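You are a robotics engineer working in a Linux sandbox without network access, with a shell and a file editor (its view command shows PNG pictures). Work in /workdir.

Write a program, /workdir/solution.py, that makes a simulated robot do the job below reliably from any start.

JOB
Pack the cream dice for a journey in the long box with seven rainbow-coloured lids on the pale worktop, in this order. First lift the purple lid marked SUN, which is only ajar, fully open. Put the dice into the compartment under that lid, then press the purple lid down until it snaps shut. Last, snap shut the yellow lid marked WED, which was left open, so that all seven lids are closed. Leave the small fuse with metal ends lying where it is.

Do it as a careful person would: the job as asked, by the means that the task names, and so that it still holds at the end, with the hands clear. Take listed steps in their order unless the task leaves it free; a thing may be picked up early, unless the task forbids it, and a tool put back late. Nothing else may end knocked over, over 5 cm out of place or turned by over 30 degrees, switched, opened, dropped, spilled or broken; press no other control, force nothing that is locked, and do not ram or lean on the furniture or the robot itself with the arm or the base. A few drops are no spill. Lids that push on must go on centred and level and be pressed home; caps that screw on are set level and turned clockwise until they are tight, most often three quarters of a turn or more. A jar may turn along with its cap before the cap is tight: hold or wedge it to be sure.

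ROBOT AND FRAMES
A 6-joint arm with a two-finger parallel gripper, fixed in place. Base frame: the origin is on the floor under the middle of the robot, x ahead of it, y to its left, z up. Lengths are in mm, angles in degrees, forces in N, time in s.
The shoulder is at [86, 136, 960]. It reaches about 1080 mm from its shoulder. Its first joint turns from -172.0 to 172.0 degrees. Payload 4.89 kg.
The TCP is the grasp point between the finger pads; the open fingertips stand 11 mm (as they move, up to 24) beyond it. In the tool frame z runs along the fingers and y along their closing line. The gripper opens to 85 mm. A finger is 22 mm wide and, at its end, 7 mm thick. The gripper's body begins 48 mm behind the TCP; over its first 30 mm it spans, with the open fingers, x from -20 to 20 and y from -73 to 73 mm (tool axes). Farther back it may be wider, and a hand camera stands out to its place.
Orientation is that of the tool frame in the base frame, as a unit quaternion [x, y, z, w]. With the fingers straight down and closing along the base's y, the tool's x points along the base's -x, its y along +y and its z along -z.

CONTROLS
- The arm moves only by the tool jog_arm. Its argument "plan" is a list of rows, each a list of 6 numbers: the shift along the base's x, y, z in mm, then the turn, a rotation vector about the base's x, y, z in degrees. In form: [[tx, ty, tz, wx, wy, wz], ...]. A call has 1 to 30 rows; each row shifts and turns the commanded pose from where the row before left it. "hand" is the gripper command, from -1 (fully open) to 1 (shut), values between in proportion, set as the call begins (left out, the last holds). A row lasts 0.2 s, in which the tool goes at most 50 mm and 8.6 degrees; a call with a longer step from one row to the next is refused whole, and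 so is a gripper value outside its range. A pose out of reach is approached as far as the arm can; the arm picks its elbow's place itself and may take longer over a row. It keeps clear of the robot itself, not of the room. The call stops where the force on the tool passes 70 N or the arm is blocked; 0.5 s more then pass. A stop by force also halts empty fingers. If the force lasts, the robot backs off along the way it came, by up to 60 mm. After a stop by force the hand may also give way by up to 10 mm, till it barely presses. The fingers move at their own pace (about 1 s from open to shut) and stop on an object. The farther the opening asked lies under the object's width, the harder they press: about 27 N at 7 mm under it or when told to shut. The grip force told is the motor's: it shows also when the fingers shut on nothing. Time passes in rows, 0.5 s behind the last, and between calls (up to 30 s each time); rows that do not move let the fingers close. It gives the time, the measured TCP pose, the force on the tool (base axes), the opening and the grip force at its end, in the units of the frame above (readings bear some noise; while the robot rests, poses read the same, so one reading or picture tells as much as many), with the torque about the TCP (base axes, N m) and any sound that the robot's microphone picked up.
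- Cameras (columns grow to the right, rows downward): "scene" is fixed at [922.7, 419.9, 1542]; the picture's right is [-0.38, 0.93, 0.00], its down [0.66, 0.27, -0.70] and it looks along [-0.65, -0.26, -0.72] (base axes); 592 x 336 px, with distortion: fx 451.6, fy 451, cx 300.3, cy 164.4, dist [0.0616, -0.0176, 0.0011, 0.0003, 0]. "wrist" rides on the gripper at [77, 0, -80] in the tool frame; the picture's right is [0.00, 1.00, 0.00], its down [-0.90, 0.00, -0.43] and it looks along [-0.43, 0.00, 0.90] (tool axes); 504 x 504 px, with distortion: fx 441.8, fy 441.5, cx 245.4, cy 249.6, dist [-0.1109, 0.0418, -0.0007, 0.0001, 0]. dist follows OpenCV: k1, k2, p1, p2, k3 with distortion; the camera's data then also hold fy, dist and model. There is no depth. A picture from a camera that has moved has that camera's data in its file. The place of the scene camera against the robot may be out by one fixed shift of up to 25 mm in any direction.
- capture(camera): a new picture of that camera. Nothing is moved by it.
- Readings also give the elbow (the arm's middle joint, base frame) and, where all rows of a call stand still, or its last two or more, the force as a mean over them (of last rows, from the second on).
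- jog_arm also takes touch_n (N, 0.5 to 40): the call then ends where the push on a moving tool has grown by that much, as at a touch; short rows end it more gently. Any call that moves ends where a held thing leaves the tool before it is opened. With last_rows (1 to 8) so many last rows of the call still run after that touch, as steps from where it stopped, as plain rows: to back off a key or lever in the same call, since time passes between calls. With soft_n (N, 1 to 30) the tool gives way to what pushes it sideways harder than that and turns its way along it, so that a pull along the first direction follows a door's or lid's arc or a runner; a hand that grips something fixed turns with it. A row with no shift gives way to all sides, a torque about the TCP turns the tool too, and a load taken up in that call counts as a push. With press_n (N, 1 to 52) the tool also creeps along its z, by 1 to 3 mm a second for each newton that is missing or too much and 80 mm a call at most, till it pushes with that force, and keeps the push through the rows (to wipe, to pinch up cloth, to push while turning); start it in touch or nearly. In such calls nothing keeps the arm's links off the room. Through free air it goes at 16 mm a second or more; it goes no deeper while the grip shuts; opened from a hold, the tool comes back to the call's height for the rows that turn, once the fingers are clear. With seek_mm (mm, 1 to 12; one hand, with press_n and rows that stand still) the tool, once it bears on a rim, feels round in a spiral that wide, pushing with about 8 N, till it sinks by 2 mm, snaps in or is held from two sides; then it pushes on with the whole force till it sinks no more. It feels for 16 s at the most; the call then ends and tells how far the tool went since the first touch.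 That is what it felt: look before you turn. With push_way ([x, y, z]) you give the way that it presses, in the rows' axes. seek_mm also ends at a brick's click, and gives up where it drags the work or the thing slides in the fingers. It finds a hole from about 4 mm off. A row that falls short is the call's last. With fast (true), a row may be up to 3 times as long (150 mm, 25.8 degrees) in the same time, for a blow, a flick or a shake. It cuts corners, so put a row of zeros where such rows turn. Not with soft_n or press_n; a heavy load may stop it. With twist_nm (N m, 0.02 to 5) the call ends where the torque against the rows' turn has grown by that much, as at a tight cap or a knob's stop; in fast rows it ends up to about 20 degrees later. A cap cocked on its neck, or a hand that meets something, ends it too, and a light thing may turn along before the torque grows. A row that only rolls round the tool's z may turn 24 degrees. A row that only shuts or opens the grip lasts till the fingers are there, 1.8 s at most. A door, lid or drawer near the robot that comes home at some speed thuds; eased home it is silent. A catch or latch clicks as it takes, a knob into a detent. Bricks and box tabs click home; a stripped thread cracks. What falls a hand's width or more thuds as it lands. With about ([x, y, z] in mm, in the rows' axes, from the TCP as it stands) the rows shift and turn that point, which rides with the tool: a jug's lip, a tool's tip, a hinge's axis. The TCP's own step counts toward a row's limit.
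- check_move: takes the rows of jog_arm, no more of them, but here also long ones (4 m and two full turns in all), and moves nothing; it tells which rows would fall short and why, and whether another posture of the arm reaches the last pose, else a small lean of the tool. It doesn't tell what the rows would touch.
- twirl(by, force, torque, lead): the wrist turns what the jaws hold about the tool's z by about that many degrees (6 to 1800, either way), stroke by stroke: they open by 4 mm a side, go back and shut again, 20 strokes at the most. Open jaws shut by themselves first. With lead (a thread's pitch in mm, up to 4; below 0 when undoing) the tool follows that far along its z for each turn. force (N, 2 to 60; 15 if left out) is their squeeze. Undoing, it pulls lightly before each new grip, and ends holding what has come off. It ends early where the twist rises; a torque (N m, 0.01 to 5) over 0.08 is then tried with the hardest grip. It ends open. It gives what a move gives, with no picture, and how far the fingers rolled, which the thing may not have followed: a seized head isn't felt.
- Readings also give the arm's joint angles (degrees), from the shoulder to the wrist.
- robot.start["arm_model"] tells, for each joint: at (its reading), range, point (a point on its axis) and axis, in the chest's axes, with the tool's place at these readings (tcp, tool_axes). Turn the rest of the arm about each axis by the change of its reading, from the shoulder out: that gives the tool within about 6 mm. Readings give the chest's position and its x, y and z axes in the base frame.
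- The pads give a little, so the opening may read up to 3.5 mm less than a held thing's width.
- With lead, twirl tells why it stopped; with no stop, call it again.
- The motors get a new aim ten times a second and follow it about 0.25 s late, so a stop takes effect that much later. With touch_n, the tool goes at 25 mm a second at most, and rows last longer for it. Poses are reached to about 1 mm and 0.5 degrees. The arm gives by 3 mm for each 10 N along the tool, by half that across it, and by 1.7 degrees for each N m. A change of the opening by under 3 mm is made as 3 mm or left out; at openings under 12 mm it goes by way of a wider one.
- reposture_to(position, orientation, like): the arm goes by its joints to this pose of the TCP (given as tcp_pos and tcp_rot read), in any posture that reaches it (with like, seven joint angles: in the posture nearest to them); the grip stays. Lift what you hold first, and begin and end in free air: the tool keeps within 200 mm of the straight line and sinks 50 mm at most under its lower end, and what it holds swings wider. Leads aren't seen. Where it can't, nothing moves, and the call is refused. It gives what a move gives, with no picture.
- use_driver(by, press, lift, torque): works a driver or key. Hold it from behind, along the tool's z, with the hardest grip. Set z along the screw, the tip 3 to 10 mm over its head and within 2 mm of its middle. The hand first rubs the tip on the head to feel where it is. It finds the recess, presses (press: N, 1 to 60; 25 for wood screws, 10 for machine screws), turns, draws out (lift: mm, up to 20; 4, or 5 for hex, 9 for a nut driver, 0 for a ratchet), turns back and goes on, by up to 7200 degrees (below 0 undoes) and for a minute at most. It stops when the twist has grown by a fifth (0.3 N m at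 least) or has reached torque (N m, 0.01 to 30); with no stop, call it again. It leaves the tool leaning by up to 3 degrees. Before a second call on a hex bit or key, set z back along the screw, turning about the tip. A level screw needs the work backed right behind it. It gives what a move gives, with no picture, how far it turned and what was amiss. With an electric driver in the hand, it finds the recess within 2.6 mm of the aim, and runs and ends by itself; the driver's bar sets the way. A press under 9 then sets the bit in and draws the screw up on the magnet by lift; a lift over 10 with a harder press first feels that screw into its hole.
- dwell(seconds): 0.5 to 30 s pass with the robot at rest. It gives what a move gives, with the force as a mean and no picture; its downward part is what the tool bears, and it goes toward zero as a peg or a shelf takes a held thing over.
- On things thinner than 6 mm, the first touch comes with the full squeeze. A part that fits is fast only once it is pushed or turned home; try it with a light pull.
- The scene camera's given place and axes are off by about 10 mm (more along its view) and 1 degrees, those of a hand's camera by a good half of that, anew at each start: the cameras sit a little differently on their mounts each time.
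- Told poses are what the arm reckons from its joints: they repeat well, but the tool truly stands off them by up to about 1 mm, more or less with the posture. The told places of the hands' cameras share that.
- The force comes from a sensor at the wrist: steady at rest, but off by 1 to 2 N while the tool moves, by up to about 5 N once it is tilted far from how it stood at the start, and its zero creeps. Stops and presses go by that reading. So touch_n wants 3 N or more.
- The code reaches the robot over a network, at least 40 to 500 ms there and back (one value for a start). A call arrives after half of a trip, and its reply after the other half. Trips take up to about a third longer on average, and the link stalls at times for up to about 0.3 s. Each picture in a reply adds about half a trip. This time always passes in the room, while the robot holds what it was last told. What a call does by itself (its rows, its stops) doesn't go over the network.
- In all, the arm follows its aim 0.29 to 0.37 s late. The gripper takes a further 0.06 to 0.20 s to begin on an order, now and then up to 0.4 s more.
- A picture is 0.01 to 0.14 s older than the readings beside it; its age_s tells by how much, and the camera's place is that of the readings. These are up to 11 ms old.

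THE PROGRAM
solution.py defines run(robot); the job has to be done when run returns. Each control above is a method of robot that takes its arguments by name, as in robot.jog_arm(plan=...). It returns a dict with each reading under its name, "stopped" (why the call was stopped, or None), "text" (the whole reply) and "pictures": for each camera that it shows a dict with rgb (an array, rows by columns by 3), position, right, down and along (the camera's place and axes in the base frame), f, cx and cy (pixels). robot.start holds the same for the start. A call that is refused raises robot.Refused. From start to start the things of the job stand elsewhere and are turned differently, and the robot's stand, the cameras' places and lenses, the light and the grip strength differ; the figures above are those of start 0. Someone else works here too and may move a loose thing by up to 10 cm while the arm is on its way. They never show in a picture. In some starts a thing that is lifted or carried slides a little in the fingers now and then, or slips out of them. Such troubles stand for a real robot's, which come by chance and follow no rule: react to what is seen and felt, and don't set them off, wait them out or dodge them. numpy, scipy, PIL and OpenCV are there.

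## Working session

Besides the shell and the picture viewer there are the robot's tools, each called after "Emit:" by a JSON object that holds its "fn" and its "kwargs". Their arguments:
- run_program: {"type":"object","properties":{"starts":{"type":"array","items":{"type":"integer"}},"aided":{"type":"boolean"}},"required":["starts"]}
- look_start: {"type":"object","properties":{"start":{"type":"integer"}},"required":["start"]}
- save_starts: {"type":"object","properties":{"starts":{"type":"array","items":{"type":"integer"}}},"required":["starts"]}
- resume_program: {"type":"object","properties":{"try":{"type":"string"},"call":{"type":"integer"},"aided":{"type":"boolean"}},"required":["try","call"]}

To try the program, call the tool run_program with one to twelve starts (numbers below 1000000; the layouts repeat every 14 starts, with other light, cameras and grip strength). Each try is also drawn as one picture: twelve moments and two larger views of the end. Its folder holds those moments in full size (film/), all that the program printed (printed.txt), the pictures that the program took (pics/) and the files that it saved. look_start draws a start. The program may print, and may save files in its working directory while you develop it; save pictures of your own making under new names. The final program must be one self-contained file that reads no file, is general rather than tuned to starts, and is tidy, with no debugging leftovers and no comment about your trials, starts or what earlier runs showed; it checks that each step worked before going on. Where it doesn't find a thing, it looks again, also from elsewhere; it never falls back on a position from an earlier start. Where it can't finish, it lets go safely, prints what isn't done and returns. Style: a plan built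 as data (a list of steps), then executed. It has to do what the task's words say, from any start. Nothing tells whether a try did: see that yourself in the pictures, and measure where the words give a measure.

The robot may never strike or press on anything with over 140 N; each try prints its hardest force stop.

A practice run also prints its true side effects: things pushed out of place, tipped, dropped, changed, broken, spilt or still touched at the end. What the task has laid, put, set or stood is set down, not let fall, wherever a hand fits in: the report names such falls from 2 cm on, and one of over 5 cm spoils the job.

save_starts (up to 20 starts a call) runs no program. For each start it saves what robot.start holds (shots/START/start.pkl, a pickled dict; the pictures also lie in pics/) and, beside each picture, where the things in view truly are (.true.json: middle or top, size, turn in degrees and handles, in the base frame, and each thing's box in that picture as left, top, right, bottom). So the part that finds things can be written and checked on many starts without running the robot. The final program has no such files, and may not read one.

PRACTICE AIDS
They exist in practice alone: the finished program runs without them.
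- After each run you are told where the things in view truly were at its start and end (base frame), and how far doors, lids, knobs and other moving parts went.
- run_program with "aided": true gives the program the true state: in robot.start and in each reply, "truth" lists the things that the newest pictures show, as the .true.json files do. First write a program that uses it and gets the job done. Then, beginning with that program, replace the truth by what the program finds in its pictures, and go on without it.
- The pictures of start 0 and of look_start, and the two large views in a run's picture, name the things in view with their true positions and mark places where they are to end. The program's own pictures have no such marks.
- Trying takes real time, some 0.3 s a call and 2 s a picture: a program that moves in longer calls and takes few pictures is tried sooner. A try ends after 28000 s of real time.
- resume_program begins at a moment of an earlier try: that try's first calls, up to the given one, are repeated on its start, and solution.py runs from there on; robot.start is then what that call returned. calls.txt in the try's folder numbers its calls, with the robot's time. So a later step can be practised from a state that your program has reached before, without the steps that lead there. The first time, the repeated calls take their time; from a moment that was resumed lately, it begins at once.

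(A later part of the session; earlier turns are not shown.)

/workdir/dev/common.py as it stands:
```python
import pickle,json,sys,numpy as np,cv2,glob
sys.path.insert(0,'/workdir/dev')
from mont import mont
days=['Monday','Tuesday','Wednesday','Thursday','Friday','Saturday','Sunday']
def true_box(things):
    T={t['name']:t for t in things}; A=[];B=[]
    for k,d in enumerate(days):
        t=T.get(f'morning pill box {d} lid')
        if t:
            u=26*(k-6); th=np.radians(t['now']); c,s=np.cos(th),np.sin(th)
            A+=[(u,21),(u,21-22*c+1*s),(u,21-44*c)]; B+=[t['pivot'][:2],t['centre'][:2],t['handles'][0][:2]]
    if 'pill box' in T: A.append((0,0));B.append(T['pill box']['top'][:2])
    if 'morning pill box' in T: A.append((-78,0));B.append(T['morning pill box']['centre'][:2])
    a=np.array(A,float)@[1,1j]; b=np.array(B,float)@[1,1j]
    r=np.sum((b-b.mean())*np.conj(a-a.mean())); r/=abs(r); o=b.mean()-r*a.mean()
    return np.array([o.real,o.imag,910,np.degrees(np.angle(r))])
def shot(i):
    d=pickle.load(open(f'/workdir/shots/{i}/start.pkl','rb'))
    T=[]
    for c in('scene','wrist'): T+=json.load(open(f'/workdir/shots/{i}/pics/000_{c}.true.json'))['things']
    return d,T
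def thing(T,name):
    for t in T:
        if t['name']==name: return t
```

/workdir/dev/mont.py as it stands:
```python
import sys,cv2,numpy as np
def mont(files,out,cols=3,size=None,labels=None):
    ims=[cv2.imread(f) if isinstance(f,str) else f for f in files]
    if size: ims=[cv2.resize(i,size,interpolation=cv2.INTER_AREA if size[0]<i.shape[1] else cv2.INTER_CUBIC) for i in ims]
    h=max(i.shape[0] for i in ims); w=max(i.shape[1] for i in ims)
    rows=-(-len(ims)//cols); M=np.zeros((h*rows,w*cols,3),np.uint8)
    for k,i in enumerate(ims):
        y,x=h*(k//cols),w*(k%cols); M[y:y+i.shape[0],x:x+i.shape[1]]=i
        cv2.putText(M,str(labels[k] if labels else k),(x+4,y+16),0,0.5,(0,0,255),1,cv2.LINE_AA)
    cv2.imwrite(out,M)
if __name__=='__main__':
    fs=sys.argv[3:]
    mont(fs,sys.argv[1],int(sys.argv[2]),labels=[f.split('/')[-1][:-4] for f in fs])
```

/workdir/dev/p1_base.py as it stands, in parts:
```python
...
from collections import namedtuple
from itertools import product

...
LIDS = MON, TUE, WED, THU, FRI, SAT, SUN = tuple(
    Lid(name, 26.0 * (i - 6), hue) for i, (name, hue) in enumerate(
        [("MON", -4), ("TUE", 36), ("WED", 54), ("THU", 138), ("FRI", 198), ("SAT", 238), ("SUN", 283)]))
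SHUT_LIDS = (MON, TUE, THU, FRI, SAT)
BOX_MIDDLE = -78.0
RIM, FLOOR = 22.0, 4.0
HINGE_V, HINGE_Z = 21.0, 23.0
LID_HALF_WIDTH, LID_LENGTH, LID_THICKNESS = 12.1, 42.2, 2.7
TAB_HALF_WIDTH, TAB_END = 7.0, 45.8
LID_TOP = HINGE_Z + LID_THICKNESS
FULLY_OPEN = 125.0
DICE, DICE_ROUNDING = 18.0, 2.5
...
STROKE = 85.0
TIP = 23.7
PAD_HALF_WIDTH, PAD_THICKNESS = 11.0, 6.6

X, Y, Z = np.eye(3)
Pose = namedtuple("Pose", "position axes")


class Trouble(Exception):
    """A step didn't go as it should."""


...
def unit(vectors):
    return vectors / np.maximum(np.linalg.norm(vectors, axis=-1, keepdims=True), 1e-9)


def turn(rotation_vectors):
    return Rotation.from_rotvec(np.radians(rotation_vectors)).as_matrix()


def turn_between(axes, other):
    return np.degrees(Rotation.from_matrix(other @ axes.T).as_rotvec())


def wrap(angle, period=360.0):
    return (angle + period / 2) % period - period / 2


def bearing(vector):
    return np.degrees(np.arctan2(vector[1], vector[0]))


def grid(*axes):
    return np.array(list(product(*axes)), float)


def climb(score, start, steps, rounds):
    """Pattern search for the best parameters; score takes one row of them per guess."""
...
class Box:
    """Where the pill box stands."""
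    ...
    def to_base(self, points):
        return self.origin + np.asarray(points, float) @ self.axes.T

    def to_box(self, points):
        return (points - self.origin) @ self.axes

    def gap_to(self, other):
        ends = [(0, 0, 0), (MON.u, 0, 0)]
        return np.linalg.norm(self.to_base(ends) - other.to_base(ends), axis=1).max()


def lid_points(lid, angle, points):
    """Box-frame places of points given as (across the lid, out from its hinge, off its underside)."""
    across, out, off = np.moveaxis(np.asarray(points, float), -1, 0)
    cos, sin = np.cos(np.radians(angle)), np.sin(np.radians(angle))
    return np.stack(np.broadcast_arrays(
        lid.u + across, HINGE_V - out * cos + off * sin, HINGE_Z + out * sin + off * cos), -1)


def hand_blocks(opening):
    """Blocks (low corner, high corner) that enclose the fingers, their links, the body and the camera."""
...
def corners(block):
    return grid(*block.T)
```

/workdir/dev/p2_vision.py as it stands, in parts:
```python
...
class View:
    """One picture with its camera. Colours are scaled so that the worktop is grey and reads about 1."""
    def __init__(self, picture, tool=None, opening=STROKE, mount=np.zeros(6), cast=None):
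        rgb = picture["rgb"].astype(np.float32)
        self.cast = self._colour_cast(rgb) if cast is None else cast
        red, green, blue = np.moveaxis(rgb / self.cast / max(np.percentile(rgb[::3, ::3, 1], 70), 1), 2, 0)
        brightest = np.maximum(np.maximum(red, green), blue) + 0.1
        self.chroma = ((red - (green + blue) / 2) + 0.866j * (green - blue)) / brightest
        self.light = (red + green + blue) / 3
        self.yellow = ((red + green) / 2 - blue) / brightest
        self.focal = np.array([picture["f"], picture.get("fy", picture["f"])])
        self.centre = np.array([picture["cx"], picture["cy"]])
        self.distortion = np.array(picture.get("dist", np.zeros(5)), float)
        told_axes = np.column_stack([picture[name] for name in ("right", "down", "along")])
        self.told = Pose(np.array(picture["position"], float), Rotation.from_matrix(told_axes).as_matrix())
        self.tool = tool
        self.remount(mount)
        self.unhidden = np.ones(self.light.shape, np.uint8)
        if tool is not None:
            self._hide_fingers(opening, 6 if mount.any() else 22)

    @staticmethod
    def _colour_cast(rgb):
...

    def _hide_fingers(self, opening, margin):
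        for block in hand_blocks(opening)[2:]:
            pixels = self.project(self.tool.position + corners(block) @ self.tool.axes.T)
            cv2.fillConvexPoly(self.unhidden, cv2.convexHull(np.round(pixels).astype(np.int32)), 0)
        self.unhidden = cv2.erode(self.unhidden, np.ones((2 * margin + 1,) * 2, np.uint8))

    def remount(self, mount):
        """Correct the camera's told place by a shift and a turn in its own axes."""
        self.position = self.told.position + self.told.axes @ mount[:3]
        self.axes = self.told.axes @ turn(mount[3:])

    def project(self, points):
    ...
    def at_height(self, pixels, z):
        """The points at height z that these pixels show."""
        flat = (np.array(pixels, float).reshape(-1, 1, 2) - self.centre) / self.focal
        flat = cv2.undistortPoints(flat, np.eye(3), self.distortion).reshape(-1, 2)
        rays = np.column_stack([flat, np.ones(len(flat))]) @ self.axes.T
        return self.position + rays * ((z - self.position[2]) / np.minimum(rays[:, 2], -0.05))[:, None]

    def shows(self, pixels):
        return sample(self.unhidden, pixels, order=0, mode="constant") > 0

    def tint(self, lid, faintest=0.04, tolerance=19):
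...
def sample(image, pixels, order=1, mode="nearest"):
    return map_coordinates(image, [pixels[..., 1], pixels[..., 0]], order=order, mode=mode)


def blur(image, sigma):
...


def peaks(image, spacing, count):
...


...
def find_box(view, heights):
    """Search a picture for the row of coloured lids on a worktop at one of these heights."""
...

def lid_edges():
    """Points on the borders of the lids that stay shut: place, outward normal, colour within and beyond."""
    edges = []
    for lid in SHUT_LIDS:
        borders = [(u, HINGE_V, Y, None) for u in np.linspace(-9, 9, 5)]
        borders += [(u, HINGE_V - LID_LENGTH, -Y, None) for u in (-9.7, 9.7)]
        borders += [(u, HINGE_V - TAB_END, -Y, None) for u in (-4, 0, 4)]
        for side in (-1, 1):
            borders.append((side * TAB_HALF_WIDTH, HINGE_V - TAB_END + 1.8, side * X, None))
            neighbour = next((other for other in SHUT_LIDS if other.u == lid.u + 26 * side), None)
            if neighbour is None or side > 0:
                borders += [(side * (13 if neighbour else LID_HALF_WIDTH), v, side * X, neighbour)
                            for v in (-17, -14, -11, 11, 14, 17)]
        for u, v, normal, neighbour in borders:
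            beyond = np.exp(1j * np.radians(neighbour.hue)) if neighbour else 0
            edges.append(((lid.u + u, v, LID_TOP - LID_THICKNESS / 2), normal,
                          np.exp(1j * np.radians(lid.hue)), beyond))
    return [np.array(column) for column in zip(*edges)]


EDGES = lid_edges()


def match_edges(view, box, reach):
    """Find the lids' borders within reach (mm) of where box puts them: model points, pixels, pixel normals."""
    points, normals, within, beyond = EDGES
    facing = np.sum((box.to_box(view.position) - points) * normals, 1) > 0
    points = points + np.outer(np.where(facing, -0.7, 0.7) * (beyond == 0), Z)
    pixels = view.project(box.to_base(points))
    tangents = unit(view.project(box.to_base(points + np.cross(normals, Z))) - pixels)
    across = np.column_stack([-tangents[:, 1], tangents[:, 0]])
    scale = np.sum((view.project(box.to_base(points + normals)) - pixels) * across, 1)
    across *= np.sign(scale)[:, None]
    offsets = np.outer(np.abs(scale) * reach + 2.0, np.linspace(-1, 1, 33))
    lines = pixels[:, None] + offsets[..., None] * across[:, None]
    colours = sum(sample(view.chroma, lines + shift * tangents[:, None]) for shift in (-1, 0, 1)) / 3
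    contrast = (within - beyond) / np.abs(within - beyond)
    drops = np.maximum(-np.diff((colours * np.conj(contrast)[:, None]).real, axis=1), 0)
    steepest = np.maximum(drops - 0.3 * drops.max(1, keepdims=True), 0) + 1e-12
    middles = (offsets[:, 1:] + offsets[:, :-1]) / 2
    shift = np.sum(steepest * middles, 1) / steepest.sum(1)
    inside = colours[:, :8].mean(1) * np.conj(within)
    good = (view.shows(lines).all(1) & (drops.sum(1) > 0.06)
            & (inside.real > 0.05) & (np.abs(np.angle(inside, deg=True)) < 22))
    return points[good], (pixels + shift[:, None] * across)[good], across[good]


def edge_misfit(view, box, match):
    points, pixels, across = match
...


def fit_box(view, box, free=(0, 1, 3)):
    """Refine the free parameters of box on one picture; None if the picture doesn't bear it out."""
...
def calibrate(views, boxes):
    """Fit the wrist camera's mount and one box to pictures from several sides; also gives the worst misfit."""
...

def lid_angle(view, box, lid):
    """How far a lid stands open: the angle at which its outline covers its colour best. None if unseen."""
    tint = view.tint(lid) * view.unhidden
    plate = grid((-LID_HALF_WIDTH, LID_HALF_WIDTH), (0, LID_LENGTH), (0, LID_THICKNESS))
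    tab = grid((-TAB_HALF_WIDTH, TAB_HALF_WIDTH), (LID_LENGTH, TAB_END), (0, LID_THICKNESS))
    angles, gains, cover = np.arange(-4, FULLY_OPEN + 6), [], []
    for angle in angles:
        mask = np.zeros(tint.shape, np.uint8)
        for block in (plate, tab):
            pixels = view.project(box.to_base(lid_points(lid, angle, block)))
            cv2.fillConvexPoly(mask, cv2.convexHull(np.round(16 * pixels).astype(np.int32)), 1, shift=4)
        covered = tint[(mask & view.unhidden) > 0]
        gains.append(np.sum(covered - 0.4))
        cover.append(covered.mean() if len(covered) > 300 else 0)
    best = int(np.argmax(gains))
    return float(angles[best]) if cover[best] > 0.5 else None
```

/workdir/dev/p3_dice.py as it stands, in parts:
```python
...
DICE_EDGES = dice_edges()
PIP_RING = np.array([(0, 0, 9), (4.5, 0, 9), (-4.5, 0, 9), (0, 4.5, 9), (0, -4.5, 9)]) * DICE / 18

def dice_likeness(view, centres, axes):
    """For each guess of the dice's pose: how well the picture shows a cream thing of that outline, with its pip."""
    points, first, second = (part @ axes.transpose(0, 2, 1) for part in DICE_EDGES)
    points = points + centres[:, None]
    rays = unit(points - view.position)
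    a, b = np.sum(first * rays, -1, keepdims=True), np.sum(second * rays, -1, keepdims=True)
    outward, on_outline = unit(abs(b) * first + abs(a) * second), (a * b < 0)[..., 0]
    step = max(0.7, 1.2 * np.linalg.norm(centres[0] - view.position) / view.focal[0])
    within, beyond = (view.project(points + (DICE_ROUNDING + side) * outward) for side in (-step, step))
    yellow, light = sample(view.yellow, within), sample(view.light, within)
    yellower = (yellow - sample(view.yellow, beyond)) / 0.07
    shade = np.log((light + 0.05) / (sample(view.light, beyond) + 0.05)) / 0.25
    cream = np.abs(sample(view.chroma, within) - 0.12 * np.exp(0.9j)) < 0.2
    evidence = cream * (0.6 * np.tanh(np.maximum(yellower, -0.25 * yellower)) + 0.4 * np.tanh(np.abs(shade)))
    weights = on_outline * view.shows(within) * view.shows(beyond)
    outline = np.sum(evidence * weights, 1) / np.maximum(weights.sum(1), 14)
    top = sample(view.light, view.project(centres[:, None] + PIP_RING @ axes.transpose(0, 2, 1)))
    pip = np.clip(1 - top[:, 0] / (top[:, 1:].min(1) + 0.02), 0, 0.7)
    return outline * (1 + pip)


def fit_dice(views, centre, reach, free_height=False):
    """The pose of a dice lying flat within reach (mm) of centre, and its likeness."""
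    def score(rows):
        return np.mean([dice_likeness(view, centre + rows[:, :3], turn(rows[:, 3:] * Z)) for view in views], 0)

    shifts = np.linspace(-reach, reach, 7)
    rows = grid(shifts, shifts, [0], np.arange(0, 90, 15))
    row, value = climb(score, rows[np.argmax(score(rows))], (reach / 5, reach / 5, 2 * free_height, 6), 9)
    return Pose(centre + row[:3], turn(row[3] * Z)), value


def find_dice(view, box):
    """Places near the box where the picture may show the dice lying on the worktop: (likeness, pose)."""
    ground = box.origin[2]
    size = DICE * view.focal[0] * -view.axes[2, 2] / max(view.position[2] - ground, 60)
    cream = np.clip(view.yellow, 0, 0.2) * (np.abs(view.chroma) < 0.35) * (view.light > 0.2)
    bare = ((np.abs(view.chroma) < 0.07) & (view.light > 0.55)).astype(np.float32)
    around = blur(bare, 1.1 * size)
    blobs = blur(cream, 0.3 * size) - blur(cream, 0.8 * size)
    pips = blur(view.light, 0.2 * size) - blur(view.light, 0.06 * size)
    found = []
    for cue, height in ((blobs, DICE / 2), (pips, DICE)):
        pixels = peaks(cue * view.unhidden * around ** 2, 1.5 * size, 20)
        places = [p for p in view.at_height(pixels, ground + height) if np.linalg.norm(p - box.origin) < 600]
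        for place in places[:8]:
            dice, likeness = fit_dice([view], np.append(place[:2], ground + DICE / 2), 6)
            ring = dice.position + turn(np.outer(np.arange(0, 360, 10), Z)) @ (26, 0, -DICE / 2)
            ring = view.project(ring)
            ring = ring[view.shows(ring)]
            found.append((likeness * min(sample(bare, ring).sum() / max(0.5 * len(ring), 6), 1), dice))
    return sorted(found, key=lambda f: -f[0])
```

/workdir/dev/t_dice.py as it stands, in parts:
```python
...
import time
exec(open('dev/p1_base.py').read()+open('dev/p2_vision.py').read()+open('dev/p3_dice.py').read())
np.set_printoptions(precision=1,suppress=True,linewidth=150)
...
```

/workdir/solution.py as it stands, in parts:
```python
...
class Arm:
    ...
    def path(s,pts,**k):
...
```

View /workdir/m.png

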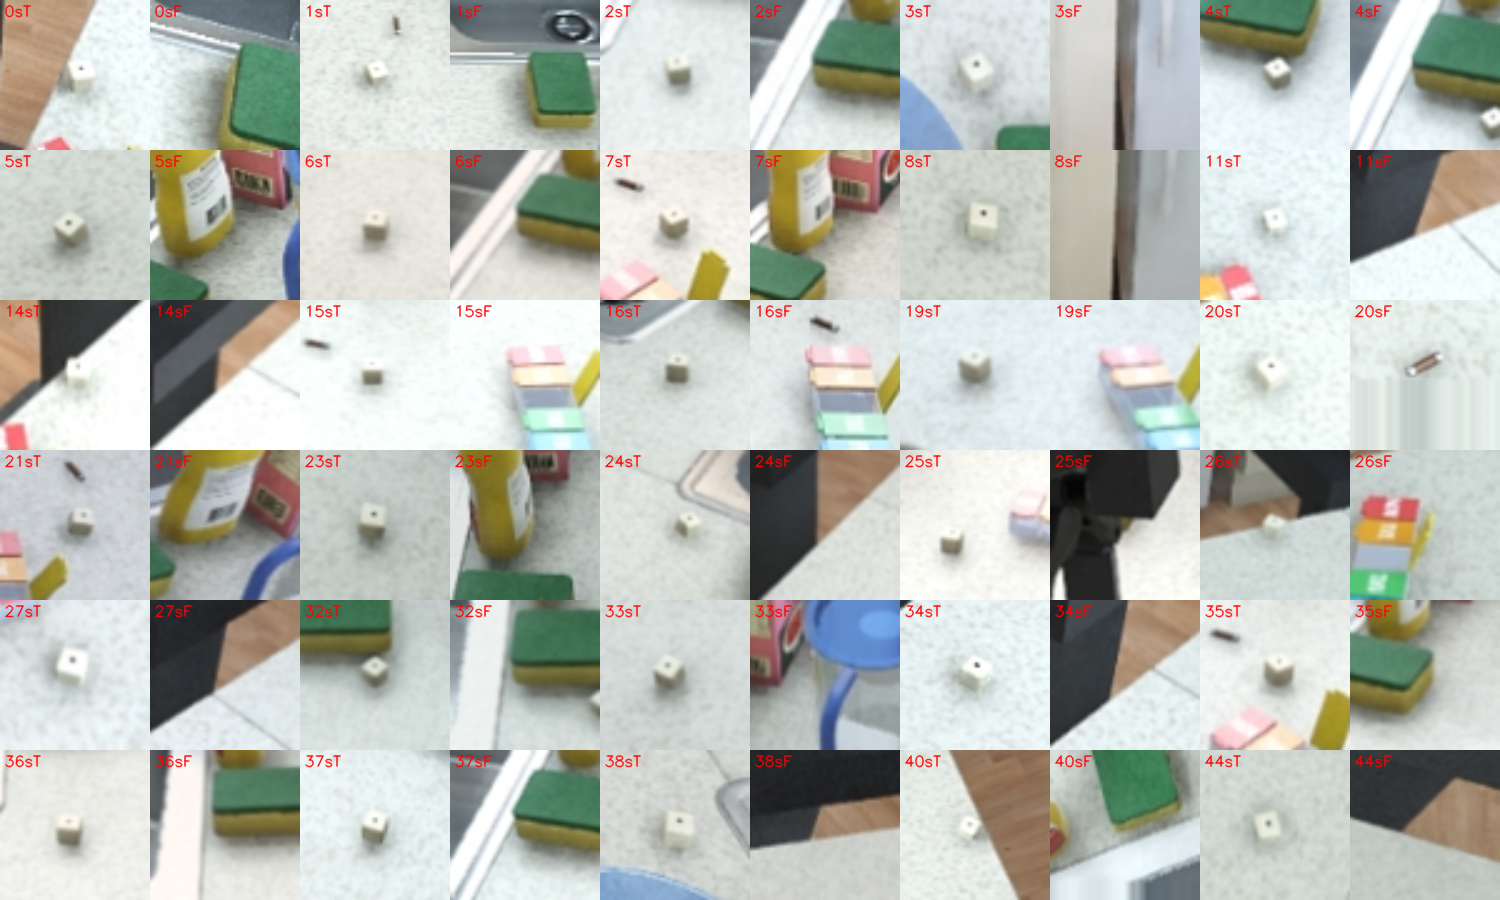

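```bash
cd /workdir && python3 - <<'E'
s=open('dev/p3_dice.py').read()
a=s.index("    yellow, light = sample"); b=s.index("def fit_dice")
s=s[:a]+'''    yellower = (sample(view.yellow, within) - sample(view.yellow, beyond)) / 0.06
    shade = np.log((sample(view.light, within) + 0.05) / (sample(view.light, beyond) + 0.05)) / 0.2
    evidence = 0.6 * np.tanh(np.maximum(yellower, -0.25 * yellower)) + 0.4 * np.tanh(np.abs(shade))
    weights = on_outline * view.shows(within) * view.shows(beyond)
    outline = (np.sum(np.sqrt(evidence) * weights, 1) / np.maximum(weights.sum(1), 14)) ** 2
    top = view.project(centres[:, None] + PIP_RING @ axes.transpose(0, 2, 1))
    inside = (view.project(points) + within) / 2
    cream = np.sum(sample(view.cream, inside) * weights, 1) / np.maximum(weights.sum(1), 1)
    light = sample(view.light, top)
    pip = np.clip(1 - light[:, 0] / (light[:, 1:].min(1) + 0.02), 0, 0.7)
    return outline * cream ** 2 * sample(view.cream, top[:, 1:]).mean(1) * (1 + pip)


'''+s[b:]
s=s.replace("    cream = np.clip(view.yellow, 0, 0.2) * (np.abs(view.chroma) < 0.35) * (view.light > 0.2)\n","    cream = np.clip(view.yellow, 0, 0.2) * view.cream\n")
s=s.replace("PIP_RING = np.array([(0, 0, 9), (4.5, 0, 9), (-4.5, 0, 9), (0, 4.5, 9), (0, -4.5, 9)]) * DICE / 18","PIP_RING = np.vstack([(0, 0, DICE / 2), grid((-4, 4), (-4, 4), [DICE / 2])])")
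open('dev/p3_dice.py','w').write(s)
s=open('dev/p2_vision.py').read()
s=s.replace('''        self.focal = np''','''        off_cream = np.abs(self.chroma - np.clip(self.yellow, 0.02, 0.24) * np.exp(0.85j))
        self.cream = np.exp(-(off_cream / 0.075) ** 4) * np.clip(self.light / 0.1 - 1, 0, 1)
        self.focal = np''',1)
open('dev/p2_vision.py','w').write(s)
E
python3 dev/t_dice.py
cat > dev/t_dice2.py <<'E'
from common import *
exec(open('dev/p1_base.py').read()+open('dev/p2_vision.py').read()+open('dev/p3_dice.py').read())
np.set_printoptions(precision=1,suppress=True,linewidth=150)
for run in ('008_start0','008_start1','008_start2'):
    L=[l for l in pickle.load(open(f'runs/{run}/log.pkl','rb')) if l['cam']=='wrist']
    S=[l for l in L if l['tag'][0]=='s']; views=[];boxes=[]
    for l in S:
        v=View(l['pic'],Pose(l['p'],l['R']),l['w']); f=fit_box(v,find_box(v,np.arange(870,951,10))[0],(0,1,2,3))
        if f: views.append(v);boxes.append(f)
    m,b,w=calibrate(views,boxes); cast=np.median([v.cast for v in views],0); print(run,b.parameters-true_box(S[0]['truth']),w)
    for l in L:
        d=thing(l['truth'],'wooden dice')
        if not d or l['tag'] not in('sA330','d330','d200','dnear','daround','grip','lift','over45','placedA','placedB'): continue
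        v=View(l['pic'],Pose(l['p'],l['R']),l['w'],m,cast); D=np.array(d['centre'])
        p,s=fit_dice([v],D+(2,-2,0),6); p2,s2=fit_dice([v],D+(2,-2,3),6,True); F=find_dice(v,b)
        c=sample(v.chroma,v.project(D+PIP_RING[1:]*.9)).mean()
        print('  ',l['tag'].ljust(8),p.position-D,round(wrap(bearing(p.axes[:,0])-d['yaw'],90)),round(s,2),'free',p2.position-D,round(s2,2),'find',[(round(f[0],2),round(np.linalg.norm(f[1].position-D))) for f in F[:3]],abs(c).round(2),np.angle(c).round(2))
E
python3 dev/t_dice2.py
```

```text
scene 0:0.66/0.37 1:0.58/0.38 2:0.79/0.53 3:0.78/0.43 4:0.94/0.57 5:1.04/0.42 6:0.75/0.46 7:0.89/0.46 8:0.84/0.38 9:1.06/0.36 10:0.62/0.31 11:0.55/0.43 12:0.74/0.31 13:0.77/0.33 14:0.43/0.40 15:0.63/0.31 16:1.01/0.34 17:0.59/0.39 18:0.81/0.38 19:0.83/0.38 20:0.62/0.37 21:0.86/0.45 22:0.83/0.53 23:1.17/0.66 24:0.73/0.40 25:0.69/0.55 26:0.58/0.34 27:0.79/0.32 28:0.77/0.29 29:0.66/0.48 30:0.77/0.31 31:0.85/0.44 32:0.86/0.53 33:0.95/0.48 34:0.73/0.35 35:0.81/0.46 36:0.80/0.41 37:0.99/0.46 38:0.68/0.36 39:1.03/0.36 40:MISS/0.37 41:0.82/0.45 42:1.04/0.42 43:0.87/0.27 44:0.56/0.43 45:0.71/0.44 46:0.92/0.46 47:0.44/0.34 48:0.73/0.56 49:0.78/0.49 50:0.99/0.40 51:0.93/0.42 52:0.77/0.34 53:0.71/0.47 0.2946200370788574
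wrist 1:0.96/0.30 2:0.91/0.30 4:0.98/0.20 5:0.93/0.27 6:1.01/0.26 7:0.98/0.28 8:0.84/0.26 12:0.80/0.24 13:1.02/0.35 14:0.87/0.37 17:1.12/0.40 19:0.82/0.33 20:0.86/0.33 23:0.73/0.23 24:0.40/0.38 28:1.03/0.22 29:1.06/0.30 30:0.97/0.27 31:1.09/0.42 32:0.95/0.38 33:0.83/0.34 35:0.93/0.28 36:0.93/0.48 38:0.84/0.27 42:0.81/0.29 46:1.04/0.26 48:1.05/0.25 51:0.99/0.22 0.34269237518310547
008_start0 [-0.8 -0.2  0.5  0. ] 0.3934999984661277
   sA330    [-1.3 -0.3  0. ] -2 1.17 free [-1.7 -0.2 -1.6] 1.18 find [(1.17, 1), (1.14, 1), (0.41, 332)] 0.05 0.76
   d330     [-0.7  0.1  0. ] 0 1.12 free [-1.6 -1.1  3.2] 1.11 find [(1.12, 1), (1.12, 1), (0.25, 224)] 0.05 0.72
   d200     [-0.5 -0.4  0. ] 0 1.14 free [-0.3  0.  -0.7] 1.15 find [(1.14, 1), (1.14, 1), (0.28, 123)] 0.05 0.68
   dnear    [-0.1 -0.1  0. ] 0 1.17 free [-0.3 -0.2  0.3] 1.17 find [(1.17, 1), (1.17, 1), (0.36, 7)] 0.05 0.74
   daround  [-0.1  0.   0. ] 2 1.23 free [-0.5 -0.7  0.7] 1.25 find [(1.25, 1), (1.23, 1), (0.22, 84)] 0.06 0.81
   grip     [-1.8  1.6  0. ] 2 0.47 free [-1.5 -1.7  0.8] 0.51 find [(0.47, 3), (0.47, 3), (0.21, 87)] 0.08 0.89
   lift     [ 0.  -0.1  0. ] 4 0.5 free [ 0.1  3.3 -2.2] 0.52 find [(0.19, 122), (0.19, 93), (0.17, 124)] 0.08 0.89
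   over45   [ 1.6 -0.4  0. ] 3 0.46 free [ 2.1  0.9 -1.8] 0.47 find [(np.float32(0.31), 45), (0.19, 72), (np.float32(0.17), 96)] 0.07 0.96
   placedA  [0.3 0.3 0. ] 0 1.47 free [ 0.5  0.6 -0.9] 1.47 find [(np.float32(0.94), 4), (np.float32(0.92), 4), (0.21, 91)] 0.04 0.7
   placedB  [ 0.2 -0.8  0. ] -2 1.48 free [-0.6 -0.4  1.9] 1.48 find [(np.float32(0.92), 4), (np.float32(0.9), 4), (np.float32(0.3), 162)] 0.05 0.72
008_start1 [  0.6  -0.5   0.5 360.2] 0.6490252237041196
   sA330    [-4. -8.  0.] -19 0.0 free [-4. -8.  3.] 0.0 find [(0.2, 305), (0.2, 380), (0.19, 432)] 0.01 1.66
   d330     [ 1.  -1.1  0. ] 4 0.96 free [-0.6 -2.   2.9] 0.95 find [(0.96, 2), (0.96, 2), (0.16, 205)] 0.05 0.63
   d200     [ 1.6 -0.3  0. ] 2 1.03 free [ 0.8 -0.6  1.3] 1.03 find [(1.03, 1), (1.03, 1), (0.14, 69)] 0.05 0.65
   dnear    [ 1.6 -0.4  0. ] 0 0.97 free [ 0.2 -0.8  1.7] 0.96 find [(0.97, 1), (0.95, 1), (0.24, 14)] 0.06 0.69
   daround  [ 2.  -0.5  0. ] 2 1.11 free [ 1.  -0.6  0.6] 1.11 find [(1.11, 1), (1.1, 1), (0.17, 67)] 0.06 0.77
   grip     [1.2 1.2 0. ] 7 0.41 free [-0.5 -1.2  2.3] 0.34 find [(0.28, 12), (np.float32(0.21), 6), (0.13, 37)] 0.06 0.79
   lift     [1.3 0.7 0. ] 13 0.5 free [0.6 0.6 0.6] 0.46 find [(0.33, 108), (0.18, 126), (0.18, 104)] 0.06 0.76
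   over45   [-1.9 -0.6  0. ] -8 0.45 free [-0.1  0.1  0. ] 0.49 find [(np.float32(0.24), 46), (0.22, 125), (0.2, 102)] 0.02 0.87
   placedA  [-0.2 -0.8  0. ] -4 1.04 free [-1.4  0.5 -2.5] 1.04 find [(0.48, 33), (0.34, 30), (np.float32(0.22), 141)] 0.04 0.66
   placedB  [ 0.4 -1.2  0. ] -2 1.54 free [-0.8 -1.8  3. ] 1.56 find [(np.float32(0.75), 28), (np.float32(0.66), 29), (0.25, 56)] 0.06 0.75
008_start2 [ -0.3   1.2  -0.2 360.3] 0.6372158272954791
   sA330    [-0.4  0.1  0. ] -4 0.38 free [ 2.1 -2.   2.9] 0.33 find [(0.38, 1), (0.25, 107), (0.23, 107)] 0.05 -0.16
   d330     [-0.2  0.4  0. ] 1 1.03 free [-1.6 -1.   3.9] 1.0 find [(1.03, 1), (1.03, 1), (0.26, 168)] 0.05 0.74
   d200     [-0.3  0.6  0. ] 1 1.14 free [-0.   0.8 -0.3] 1.13 find [(1.14, 1), (1.11, 1), (0.32, 136)] 0.05 0.7
   dnear    [-0.4  0.8  0. ] 0 1.08 free [ 0.   1.  -1.6] 1.12 find [(1.11, 1), (1.11, 1), (0.26, 14)] 0.05 0.75
   daround  [-0.7  1.   0. ] 2 1.16 free [ 0.4  1.6 -2. ] 1.2 find [(1.19, 1), (1.19, 1), (0.19, 96)] 0.06 0.86
   grip     [-0.1 -0.4  0. ] 2 0.42 free [ 0.1 -3.9  2.7] 0.35 find [(0.43, 0), (0.22, 94), (0.19, 97)] 0.07 0.98
   lift     [-0.7 -0.4  0. ] -2 0.56 free [-1.7  2.4  0. ] 0.48 find [(0.23, 94), (0.19, 126), (0.19, 128)] 0.06 1.06
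   over45   [-3.3 -1.5  0. ] 2 0.52 free [-1. -1.  1.] 0.43 find [(np.float32(0.27), 41), (0.18, 112), (0.17, 110)] 0.04 1.2
   placedA  [-1.4  1.1  0. ] 0 1.09 free [-2.9  3.1 -5.4] 1.27 find [(np.float32(1.06), 6), (np.float32(1.04), 6), (0.2, 181)] 0.05 0.69
   placedB  [-0.8  0.1  0. ] 0 1.5 free [-0.2  0.6 -1.6] 1.5 find [(np.float32(1.45), 4), (np.float32(1.42), 5), (np.float32(0.27), 28)] 0.05 0.7
```

View /workdir/m.png

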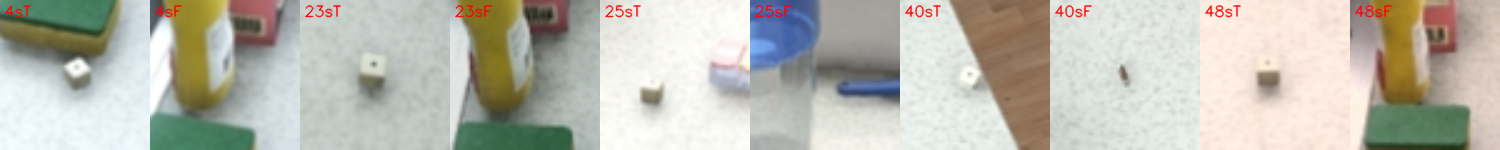

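```bash
cd /workdir && python3 - <<'E'
s=open('dev/p2_vision.py').read()
s=s.replace('''        red, green, blue = np.moveaxis(rgb / self.cast / max(np.percentile(rgb[::3, ::3, 1], 70), 1), 2, 0)
''','''        overexposed = (rgb.max(2, keepdims=True) > 251) & (rgb.min(2, keepdims=True) > 232)
        rgb = np.where(overexposed, rgb.max(2, keepdims=True), rgb / self.cast)
        red, green, blue = np.moveaxis(rgb / max(np.percentile(rgb[::3, ::3, 1], 70), 1), 2, 0)
''')
open('dev/p2_vision.py','w').write(s)
s=open('dev/p3_dice.py').read()
s=s.replace('''def find_dice''','''def fit_held_dice(view, tool, held):
    """The pose in the tool's frame of a dice between the pads, which may have slid from held; and its likeness."""
    def poses(rows):
        return held.position + rows[:, :1] * X + rows[:, 1:2] * Z, turn(rows[:, 2:] * Y) @ held.axes

    def score(rows):
        centres, axes = poses(rows)
        likeness = dice_likeness(view, tool.position + centres @ tool.axes.T, tool.axes @ axes)
        return likeness - np.abs(rows) @ (0.004, 0.012, 0.002)

    rows = grid(np.arange(-9, 10, 1.5), np.arange(-3, 7, 1.5), (-20, -10, 0, 10, 20))
    row, value = climb(score, rows[np.argmax(score(rows))], (0.8, 0.8, 4), 7)
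    return Pose(*(part[0] for part in poses(row[None]))), value


def find_dice''')
open('dev/p3_dice.py','w').write(s)
E
python3 dev/t_dice.py | tail -1
cat > dev/t_dice3.py <<'E'
from common import *
exec(open('dev/p1_base.py').read()+open('dev/p2_vision.py').read()+open('dev/p3_dice.py').read())
np.set_printoptions(precision=1,suppress=True,linewidth=150)
for run in ('008_start0','008_start1','008_start2'):
    L=[l for l in pickle.load(open(f'runs/{run}/log.pkl','rb')) if l['cam']=='wrist']
    S=[l for l in L if l['tag'][0]=='s']; views=[];boxes=[]
    for l in S:
        v=View(l['pic'],Pose(l['p'],l['R']),l['w']); f=fit_box(v,find_box(v,np.arange(870,951,10))[0],(0,1,2,3))
        if f: views.append(v);boxes.append(f)
    m,b,w=calibrate(views,boxes); cast=np.median([v.cast for v in views],0)
    for l in L:
        d=thing(l['truth'],'wooden dice')
        if l['tag'] in('grip','lift15','lift','over90','over45','in'):
            v=View(l['pic'],None,l['w'],m,cast); D=np.array(d['centre'])
            p,s=fit_held_dice(v,Pose(l['p'],l['R']),Pose(np.array((0,0,25.2)),np.diag([1,-1,-1.])))
            print('  ',l['tag'].ljust(8),p.position,turn_between(np.diag([1,-1,-1.]),p.axes),round(s,2),'true',l['R'].T@(D-l['p']))
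        if l['tag'] in('opened','placedA','placedB','closed','behind','preopen','over45'):
            v=View(l['pic'],Pose(l['p'],l['R']),l['w'],m,cast); f=fit_box(v,b); 
            tr=[(thing(l['truth'],f'morning pill box {n} lid') or {}).get('now') for n in('Sunday','Wednesday')]
            print('  ',l['tag'].ljust(8),f and f.parameters-b.parameters,f and (lid_angle(v,f,SUN),lid_angle(v,f,WED)),tr); b=f or b
d,T=shot(0); print(d['arm_model']); print({k:v for k,v in d.items() if k not in('pictures','arm_model','text')})
E
python3 dev/t_dice3.py
```

```text
wrist 1:0.91/0.30 2:0.91/0.29 4:0.98/0.23 5:0.93/0.27 6:1.01/0.26 7:0.98/0.28 8:0.70/0.22 12:0.78/0.24 13:1.02/0.35 14:0.87/0.37 17:1.12/0.28 19:0.81/0.31 20:0.88/0.33 23:0.73/0.23 24:0.83/0.38 28:1.03/0.26 29:1.06/0.30 30:0.97/0.31 31:1.10/0.42 32:0.95/0.39 33:0.83/0.34 35:0.93/0.28 36:0.93/0.48 38:0.83/0.27 42:0.79/0.27 46:1.04/0.26 48:1.03/0.42 51:0.99/0.22 0.3115506172180176
   preopen  [-0.3  0.2  0.  -0. ] (35.0, None) [35.0, 110.0]
   opened   [-0.8  0.6  0.   0.6] (123.0, 109.0) [125.0, 110.0]
   grip     [ 1.9  0.  24.4] [ 0.  -5.8  0. ] 1.15 true [-0.3  0.4 25.8]
   lift15   [ 0.   0.  25.6] [ 0.  -7.8  0. ] 1.32 true [ 0.  -0.6 25.2]
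   lift     [ 2.   0.  24.5] [ 0.  -5.5  0. ] 1.3 true [ 0.7  0.  25.6]
   over90   [-0.2  0.  25.9] [ 0.  -7.5  0. ] 1.17 true [ 0.3 -0.4 25.5]
   over45   [ 0.7  0.  25.2] [ 0.  -8.4  0. ] 1.28 true [ 0.8  0.1 26. ]
   over45   [ 0.3  0.3  0.  -0.1] (123.0, None) [125.0, 110.0]
   in       [ 0.3  0.  25. ] [  0.  -11.6   0. ] 1.15 true [ 0.3 -0.5 26.4]
   placedA  [-0.2  0.1  0.   0. ] (123.0, None) [125.0, 110.0]
   placedB  [-0.1 -0.5  0.  -0. ] (124.0, 108.0) [125.0, 110.0]
   behind   [-0.  -0.1  0.  -0.1] (None, 109.0) [125.0, 110.0]
   closed   [ 0.4  0.1  0.  -0.1] (1.0, 109.0) [-0.0, 110.1]
   behind   [0.1 0.2 0.  0.1] (1.0, None) [-0.0, 110.1]
   closed   [-0.   0.   0.   0.1] (1.0, -1.0) [-0.0, -0.0]
   preopen  [0.2 0.4 0.  0.3] (None, 108.0) [35.0, 110.0]
   opened   [-0.7  0.4  0.  -0.3] (33.0, 109.0) [35.0, 110.0]
   grip     [-4.3  0.  25.2] [0.  1.6 0. ] 0.54 true [-17.1   0.8  24.7]
   lift15   [-4.5  0.  25.2] [0.  4.4 0. ] 0.44 true [-18.    0.3  25.4]
   lift     [-6.   0.  25.3] [ 0.  20.7  0. ] 0.48 true [-17.1   0.5  24.6]
   over90   [-8.8  0.  28.8] [ 0.  22.7  0. ] 0.32 true [-18.4   0.3  24.6]
   over45   [-10.3   0.   25.2] [ 0.  -0.4  0. ] 0.14 true [-18.3   0.9  25.2]
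   over45   None None [12.7, 110.0]
   in       [-8.8  0.  25.2] [0. 0. 0.] 0.09 true [-18.3   0.6  24.9]
   placedA  [ 0.5 -0.2  0.   0.1] (-3.0, 109.0) [-0.0, 110.0]
   placedB  [ 0.5 -0.4  0.  -0.1] (1.0, 107.0) [-0.0, 110.0]
   behind   [-0.3  0.   0.   0. ] (6.0, None) [-0.0, 110.0]
   closed   [0.8 0.1 0.  0.1] (2.0, 104.0) [-0.0, 110.0]
   behind   [-0.4 -0.4  0.  -0.1] (10.0, 109.0) [-0.0, 110.0]
   closed   [-0.3  0.4  0.   0. ] (-3.0, 1.0) [-0.0, -0.0]
   preopen  [0.1 1.1 0.  0.3] (35.0, 107.0) [35.0, 110.0]
   opened   [ 0.7 -0.6  0.   0.1] (123.0, 108.0) [125.0, 110.0]
   grip     [-0.2  0.  27.8] [ 0.  -2.6  0. ] 1.01 true [ 0.8 -0.1 26.2]
   lift15   [ 0.1  0.  27.3] [ 0. -4.  0.] 1.03 true [ 0.9 -0.2 26.8]
   lift     [ 1.9  0.  25.2] [ 0.  -4.1  0. ] 1.04 true [ 0.8 -0.1 26.1]
   over90   [ 0.2  0.  25.1] [ 0.  -0.1  0. ] 0.82 true [ 2.  -0.4 25.6]
   over45   [-1.1  0.  29.1] [ 0. -3.  0.] 0.96 true [ 1.5 -0.5 25.7]
   over45   None None [125.0, 110.0]
   in       [ 0.8  0.  25.6] [ 0.  -5.8  0. ] 0.96 true [ 1.5 -0.2 26.2]
   placedA  [-0.2  0.1  0.   0. ] (123.0, 108.0) [125.0, 110.0]
   placedB  [ 0.4 -0.1  0.   0.2] (123.0, 108.0) [125.0, 110.0]
   behind   [-0.4  0.1  0.  -0.2] (124.0, 107.0) [125.0, 110.0]
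   closed   [ 0.2 -0.1  0.   0.1] (2.0, 108.0) [-0.0, 110.1]
   behind   [ 0.2 -0.1  0.  -0.1] (3.0, 109.0) [-0.0, 110.1]
   closed   [-0.5  0.5  0.  -0.1] (-3.0, 2.0) [-0.0, 0.0]
{'at': [-10.7, -6.37, 0.0, 89.25, 82.86, 90.06, -10.73], 'range': [[-170.0, 170.0], [-95.0, 112.0], [0.0, 0.0], [2.0, 164.0], [-66.0, 273.0], [-170.0, 170.0], [-175.0, 175.0]], 'point': [[60.0, 0.0, 0.0], [85.6, 135.6, 0.0], [85.6, 135.6, 0.0], [15.0, 15.6, 422.4], [397.2, -56.6, 470.9], [420.8, 68.2, 470.9], [519.0, 49.5, 370.9]], 'axis': [[0.0, 0.0, 1.0], [0.1856, 0.9826, 0.0], [0.0, 0.0, 0.0], [0.1856, 0.9826, 0.0], [-0.1856, -0.9826, 0.0], [-0.9826, 0.1856, 0.0003], [-0.0005, -0.001, -1.0]], 'slides': [False, False, False, False, False, False, False], 'tcp': [518.9, 49.4, 228.9], 'tool_axes': [[-1.0, -0.0006, 0.0005], [-0.0006, 1.0, -0.001], [-0.0005, -0.001, -1.0]]}
{'stopped': None, 't': 0.0, 'tcp_pos': [518.9, 49.4, 1189.0], 'tcp_rot': [0.0, 1.0, -0.001, 0.0], 'wrist_force': [0.0, 0.0, 0.0], 'wrist_torque': [0.0, 0.0, 0.0], 'gripper_width': 85.3, 'grip_force': 0.0, 'joint angles': [-10.7, -6.4, 0.0, 89.2, 82.9, 90.1, -10.7], 'elbow': [15.1, 16.1, 1382.0], 'chest position': [0.0, -0.0, 959.8], 'chest axes': [[1.0, -0.0002, 0.0], [0.0002, 1.0, 0.0], [0.0, 0.0, 1.0]]}
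```

```bash
cd /workdir && python3 - <<'E'
s=open('dev/p2_vision.py').read()
s=s.replace('''    def shows(self, pixels):
        return sample(self.unhidden, pixels, order=0, mode="constant") > 0
''','''    def holds(self, pixels):
        return np.all((pixels >= 0) & (pixels <= np.array(self.light.shape[::-1]) - 1), -1)

    def shows(self, pixels):
        return sample(self.unhidden, pixels, order=0, mode="constant") > 0
''')
a=s.index("    def _hide_fingers"); b=s.index("    def remount")
s=s[:a]+s[b:]
s=s.replace('''        self.tool = tool
        self.remount(mount)
        self.unhidden = np.ones(self.light.shape, np.uint8)
        if tool is not None:
            self._hide_fingers(opening, 6 if mount.any() else 22)
''','''        self.remount(mount)
        self.unhidden = np.ones(self.light.shape, np.uint8)
        if tool is not None:
            fingers = self.mask(tool.position + corners(b) @ tool.axes.T for b in hand_blocks(opening)[2:])
            self.unhidden = cv2.erode(1 - fingers, np.ones((13, 13) if mount.any() else (45, 45), np.uint8))
''')
s=s.replace('''    def holds(self''','''    def mask(self, bodies):
        """1 at the pixels that convex bodies cover, each given by its corners."""
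        mask = np.zeros(self.light.shape, np.uint8)
        for body in bodies:
            cv2.fillConvexPoly(mask, cv2.convexHull(np.round(16 * self.project(body)).astype(np.int32)), 1, shift=4)
        return mask

    def holds(self''')
s=s.replace('''def lid_edges():
    """Points on the borders of the lids that stay shut: place, outward normal, colour within and beyond."""
    edges = []
    for lid in SHUT_LIDS:''','''@lru_cache
def lid_edges(lids):
    """Points on the borders of these lids when shut: place, outward normal, colour within and beyond."""
    edges = []
    for lid in lids:''')
s=s.replace("next((other for other in SHUT_LIDS if","next((other for other in lids if")
s=s.replace("\n\nEDGES = lid_edges()\n","")
s=s.replace("def match_edges(view, box, reach):","def match_edges(view, box, reach, lids=SHUT_LIDS):").replace("beyond = EDGES","beyond = lid_edges(lids)")
a=s.index("def lid_angle")
s=s[:a]+'''def lid_angle(views, box, lid):
    """How far a lid stands open: the angle at which its outline covers its colour best. None if unseen."""
    plate = grid((-LID_HALF_WIDTH, LID_HALF_WIDTH), (0, LID_LENGTH), (0, LID_THICKNESS))
    tab = grid((-TAB_HALF_WIDTH, TAB_HALF_WIDTH), (LID_LENGTH, TAB_END), (0, LID_THICKNESS))
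    angles = np.arange(0, FULLY_OPEN + 4)
    coloured, covered = np.zeros((2, len(angles)))
    for view in views:
        tint = view.tint(lid, tolerance=16)
        for i, angle in enumerate(angles):
            mask = view.mask(box.to_base(lid_points(lid, angle, part)) for part in (plate, tab)) & view.unhidden
            coloured[i] += tint[mask > 0].sum()
            covered[i] += mask.sum()
    best = np.argmax(coloured - 0.4 * covered)
    return float(angles[best]) if coloured[best] > max(300, 0.5 * covered[best]) else None


def lid_gap(views, box, lid):
    """How far the tab of a lid that looks shut stands above a shut one's, from its borders. None if unseen."""
    def misfits(gap):
        parts = []
        for view, (points, pixels, across) in zip(views, matches):
            raised = points + np.outer((HINGE_V - points[:, 1]) / TAB_END, gap * Z)
            parts.append(edge_misfit(view, box, (raised, pixels, across)))
        return np.concatenate(parts)

    matches = [match_edges(view, box, 2.0, (lid,)) for view in views]
    if sum(np.sum(points[:, 1] < 0) for points, _, _ in matches) < 6:
        return None
    return float(least_squares(misfits, [0.0], loss="soft_l1", f_scale=0.5).x[0])


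def clutter(view, box):
    """1 where the picture shows something other than the bare worktop, the box and the fingers."""
    bounds = grid((MON.u - 22, 22), (-32, 30), (0, 32)), grid((WED.u - 18, 18), (-25, 55), (25, 72))
    things = (np.abs(view.chroma) > 0.25) | (view.light < 0.3)
    return blur(things * view.unhidden * (1 - view.mask(map(box.to_base, bounds))), 6)
'''
open('dev/p2_vision.py','w').write(s)

s=open('dev/p1_base.py').read()
s=s.replace("from itertools import product","from functools import lru_cache\nfrom itertools import product")
s+='''

def hand_axes(heading, tilt=0.0, pitch=0.0):
    """Fingers down and the camera toward heading; then tilted about the tool's x and pitched about its y."""
    return turn(Z * heading) @ np.diag([1.0, -1.0, -1.0]) @ turn(X * tilt) @ turn(Y * pitch)


def shifted(pose, shift):
    return Pose(pose.position + shift, pose.axes)


def pad_corners(opening, heights=(TIP,)):
    outer = opening / 2 + PAD_THICKNESS
    return grid((-PAD_HALF_WIDTH, PAD_HALF_WIDTH), (-outer, outer), heights)


def lid_contact(box, lid, angle, axes, side):
    """The pose in which the shut fingers, held in these axes, touch a lid's top (side 1) or underside (-1)."""
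    hinge, *ends = box.to_base(lid_points(lid, angle, [(0, 0, 0), Y, Z]))
    out, off = ends - hinge
    tips, sides = (pad_corners(0, heights) @ axes.T for heights in ([TIP], TIP - np.arange(0, 36, 0.5)))
    reach = PUSH_RADIUS - tips[np.argmin(tips @ (side * off - 0.05 * out))] @ out
    nearest = np.min(sides[sides @ out + reach <= TAB_END] @ (side * off))
    height = LID_THICKNESS - nearest if side > 0 else nearest
    return Pose(hinge + reach * out + height * off - (TIP - 3) * (axes[:, 2] @ box.u) * box.u, axes)


def dice_in_grip(pitch):
    """The dice's pose in the tool's frame when the pads, pitched like this, hold it by its top part."""
    axes = hand_axes(0, 0, pitch)
    low_side = np.copysign(1, -axes[2, 0])
    low_corner = np.array([low_side * PAD_HALF_WIDTH, 0, TIP])
    on_dice = np.array([low_side * (PAD_HALF_WIDTH - abs(pitch) / 6), 0, DICE / 2 - GRIP_DEPTH - abs(pitch) / 20])
    return Pose(low_corner - on_dice @ axes, axes.T)
'''
s=s.replace('''PAD_HALF_WIDTH, PAD_THICKNESS = 11.0, 6.6
''','''PAD_HALF_WIDTH, PAD_THICKNESS = 11.0, 6.6

# How the hand goes about it.
PUSH_RADIUS = 37.5      # how far from its hinge a lid is pushed
GRIP_DEPTH = 7.5        # how far down the dice's sides the pads reach
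PICK_OPENING = 32.0
CLEAR_HEIGHT = 105.0    # the TCP's height over the worktop at which the fingers clear the open lids
NEAR, FAR = 195.0, 400.0    # the camera's distance for measuring and for searching
''')
open('dev/p1_base.py','w').write(s)

s=open('dev/p3_dice.py').read()
s=s.replace("view.shows(within) * view.shows(beyond)","view.holds(beyond)")
a=s.index("def find_dice")
s=s[:a]+'''def find_dice(view, box):
    """Where the picture may show the dice, lying near the box or on top of it: (pose, likeness), the best first."""
    ground = box.origin[2]
    size = DICE * view.focal[0] * -view.axes[2, 2] / max(view.position[2] - ground, 60)
    cream = np.clip(view.yellow, 0, 0.2) * view.cream
    blobs = blur(cream, 0.3 * size) - blur(cream, 0.8 * size)
    pips = blur(view.light, 0.2 * size) - blur(view.light, 0.06 * size)
    bare = blur((np.abs(view.chroma) < 0.07) & (view.light > 0.55), 1.1 * size)
    found = []
    for cue, height in ((blobs, DICE / 2), (pips * blur(view.cream, 0.2 * size), DICE)):
        for level, weight, count in ((0, bare ** 2, 8), (RIM + 1.5, 1, 3)):
            places = view.at_height(peaks(cue * weight * view.unhidden, 1.5 * size, 25), ground + level + height)
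            u, v, _ = box.to_box(places).T
            off_box = np.maximum(np.abs(u - BOX_MIDDLE) + BOX_MIDDLE - 13, np.abs(v) - HINGE_V)
            for place in places[(off_box < 4) if level else (off_box > 2) & (off_box < 550)][:count]:
                found.append(fit_dice([view], np.append(place[:2], ground + level + DICE / 2), 6))
    return sorted(found, key=lambda f: -f[1])
'''
open('dev/p3_dice.py','w').write(s)
E
cat > dev/p4_arm.py <<'E'


# ---------------------------------------------------------------- the arm

class Arm:
    """What the arm can reach, and smooth moves from where it stands."""

    SPARE, MOST_ROLL = 12.0, 165.0

    def __init__(self, robot):
        self.robot, self.reading = robot, robot.start
        model = robot.start["arm_model"]
        base, shoulder, _, elbow, wrist, hand, _ = np.array(model["point"])
        side, inward, pointing = np.array(model["axis"])[[1, 5, 6]]
        self.base = base + robot.start["chest position"]
        self.side_offset = (hand - base) @ side
        self.wrist_length = (hand - model["tcp"]) @ inward
        self.tool_length = (model["tcp"] - hand) @ pointing
        self.length = np.linalg.norm(np.cross([elbow - shoulder, wrist - elbow], side), axis=1).sum()

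    @property
    def pose(self):
        return Pose(np.array(self.reading["tcp_pos"]), Rotation.from_quat(self.reading["tcp_rot"]).as_matrix())

    @property
    def opening(self):
        return float(np.clip(self.reading["gripper_width"], 0, STROKE))

    def _wrist(self, position, pointing):
        """The wrist's axis that points back toward the robot, and the reach that is to spare."""
        centre = position - self.tool_length * pointing - self.base
        radius = np.maximum(np.hypot(centre[..., 0], centre[..., 1]), self.side_offset)
        heading = np.arctan2(centre[..., 1], centre[..., 0]) - np.arcsin(self.side_offset / radius)
        side = np.stack([-np.sin(heading), np.cos(heading), 0 * heading], -1)
        inward = unit(np.cross(side, pointing))
        stretch = np.linalg.norm(centre + self.wrist_length * inward - self.side_offset * side, axis=-1)
        return inward, self.length - stretch

    def posture(self, pose):
        """The last joint's roll (0 with the camera toward the robot) and the reach that is to spare."""
        inward, spare = self._wrist(pose.position, pose.axes[..., 2])
        along_x, along_y = (np.sum(inward * pose.axes[..., i], -1) for i in (0, 1))
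        return np.degrees(np.arctan2(-along_y, along_x)), spare

    def posed(self, position, pointing, roll):
        inward, _ = self._wrist(position, pointing)
        x = turn(pointing * roll) @ inward
        return Pose(position, np.column_stack([x, np.cross(pointing, x), pointing]))

    def leaning(self, position, lean, roll=0.0):
        """A pose with the hand leaning toward the robot."""
        inward, _ = self._wrist(position, -Z)
        return self.posed(position, -Z * np.cos(np.radians(lean)) - inward * np.sin(np.radians(lean)), roll)

    def drawn_in(self, pose):
        """The pose, drawn toward the robot as far as it takes to reach it."""
        for _ in range(150):
            if self.posture(pose)[1] >= self.SPARE / 2:
                break
            pose = shifted(pose, 4 * self._wrist(pose.position, -Z)[0])
        return pose

    def between(self, start, end, shares):
        """Poses on the straight way from start to end; the wrist turns the way that its range allows."""
        rolls = self.posture(start)[0], self.posture(end)[0]
        return [self.posed((1 - s) * start.position + s * end.position,
                           unit((1 - s) * start.axes[:, 2] + s * end.axes[:, 2]),
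                           (1 - s) * rolls[0] + s * rolls[1]) for s in shares]

    def way_to(self, end, step):
        """Poses from here to end, at most step apart, that start and stop gently."""
        probe = self.between(self.pose, end, np.linspace(0, 1, 9))
        angle = 8 * max(np.linalg.norm(turn_between(a.axes, b.axes)) for a, b in zip(probe, probe[1:]))
        count = int(1.5 * max(np.linalg.norm(end.position - self.pose.position) / step, angle / 8)) + 1
        shares = np.arange(1, count + 1) / count
        return self.between(self.pose, end, shares ** 2 * (3 - 2 * shares))

    def follow(self, poses, opening=None, touch=None):
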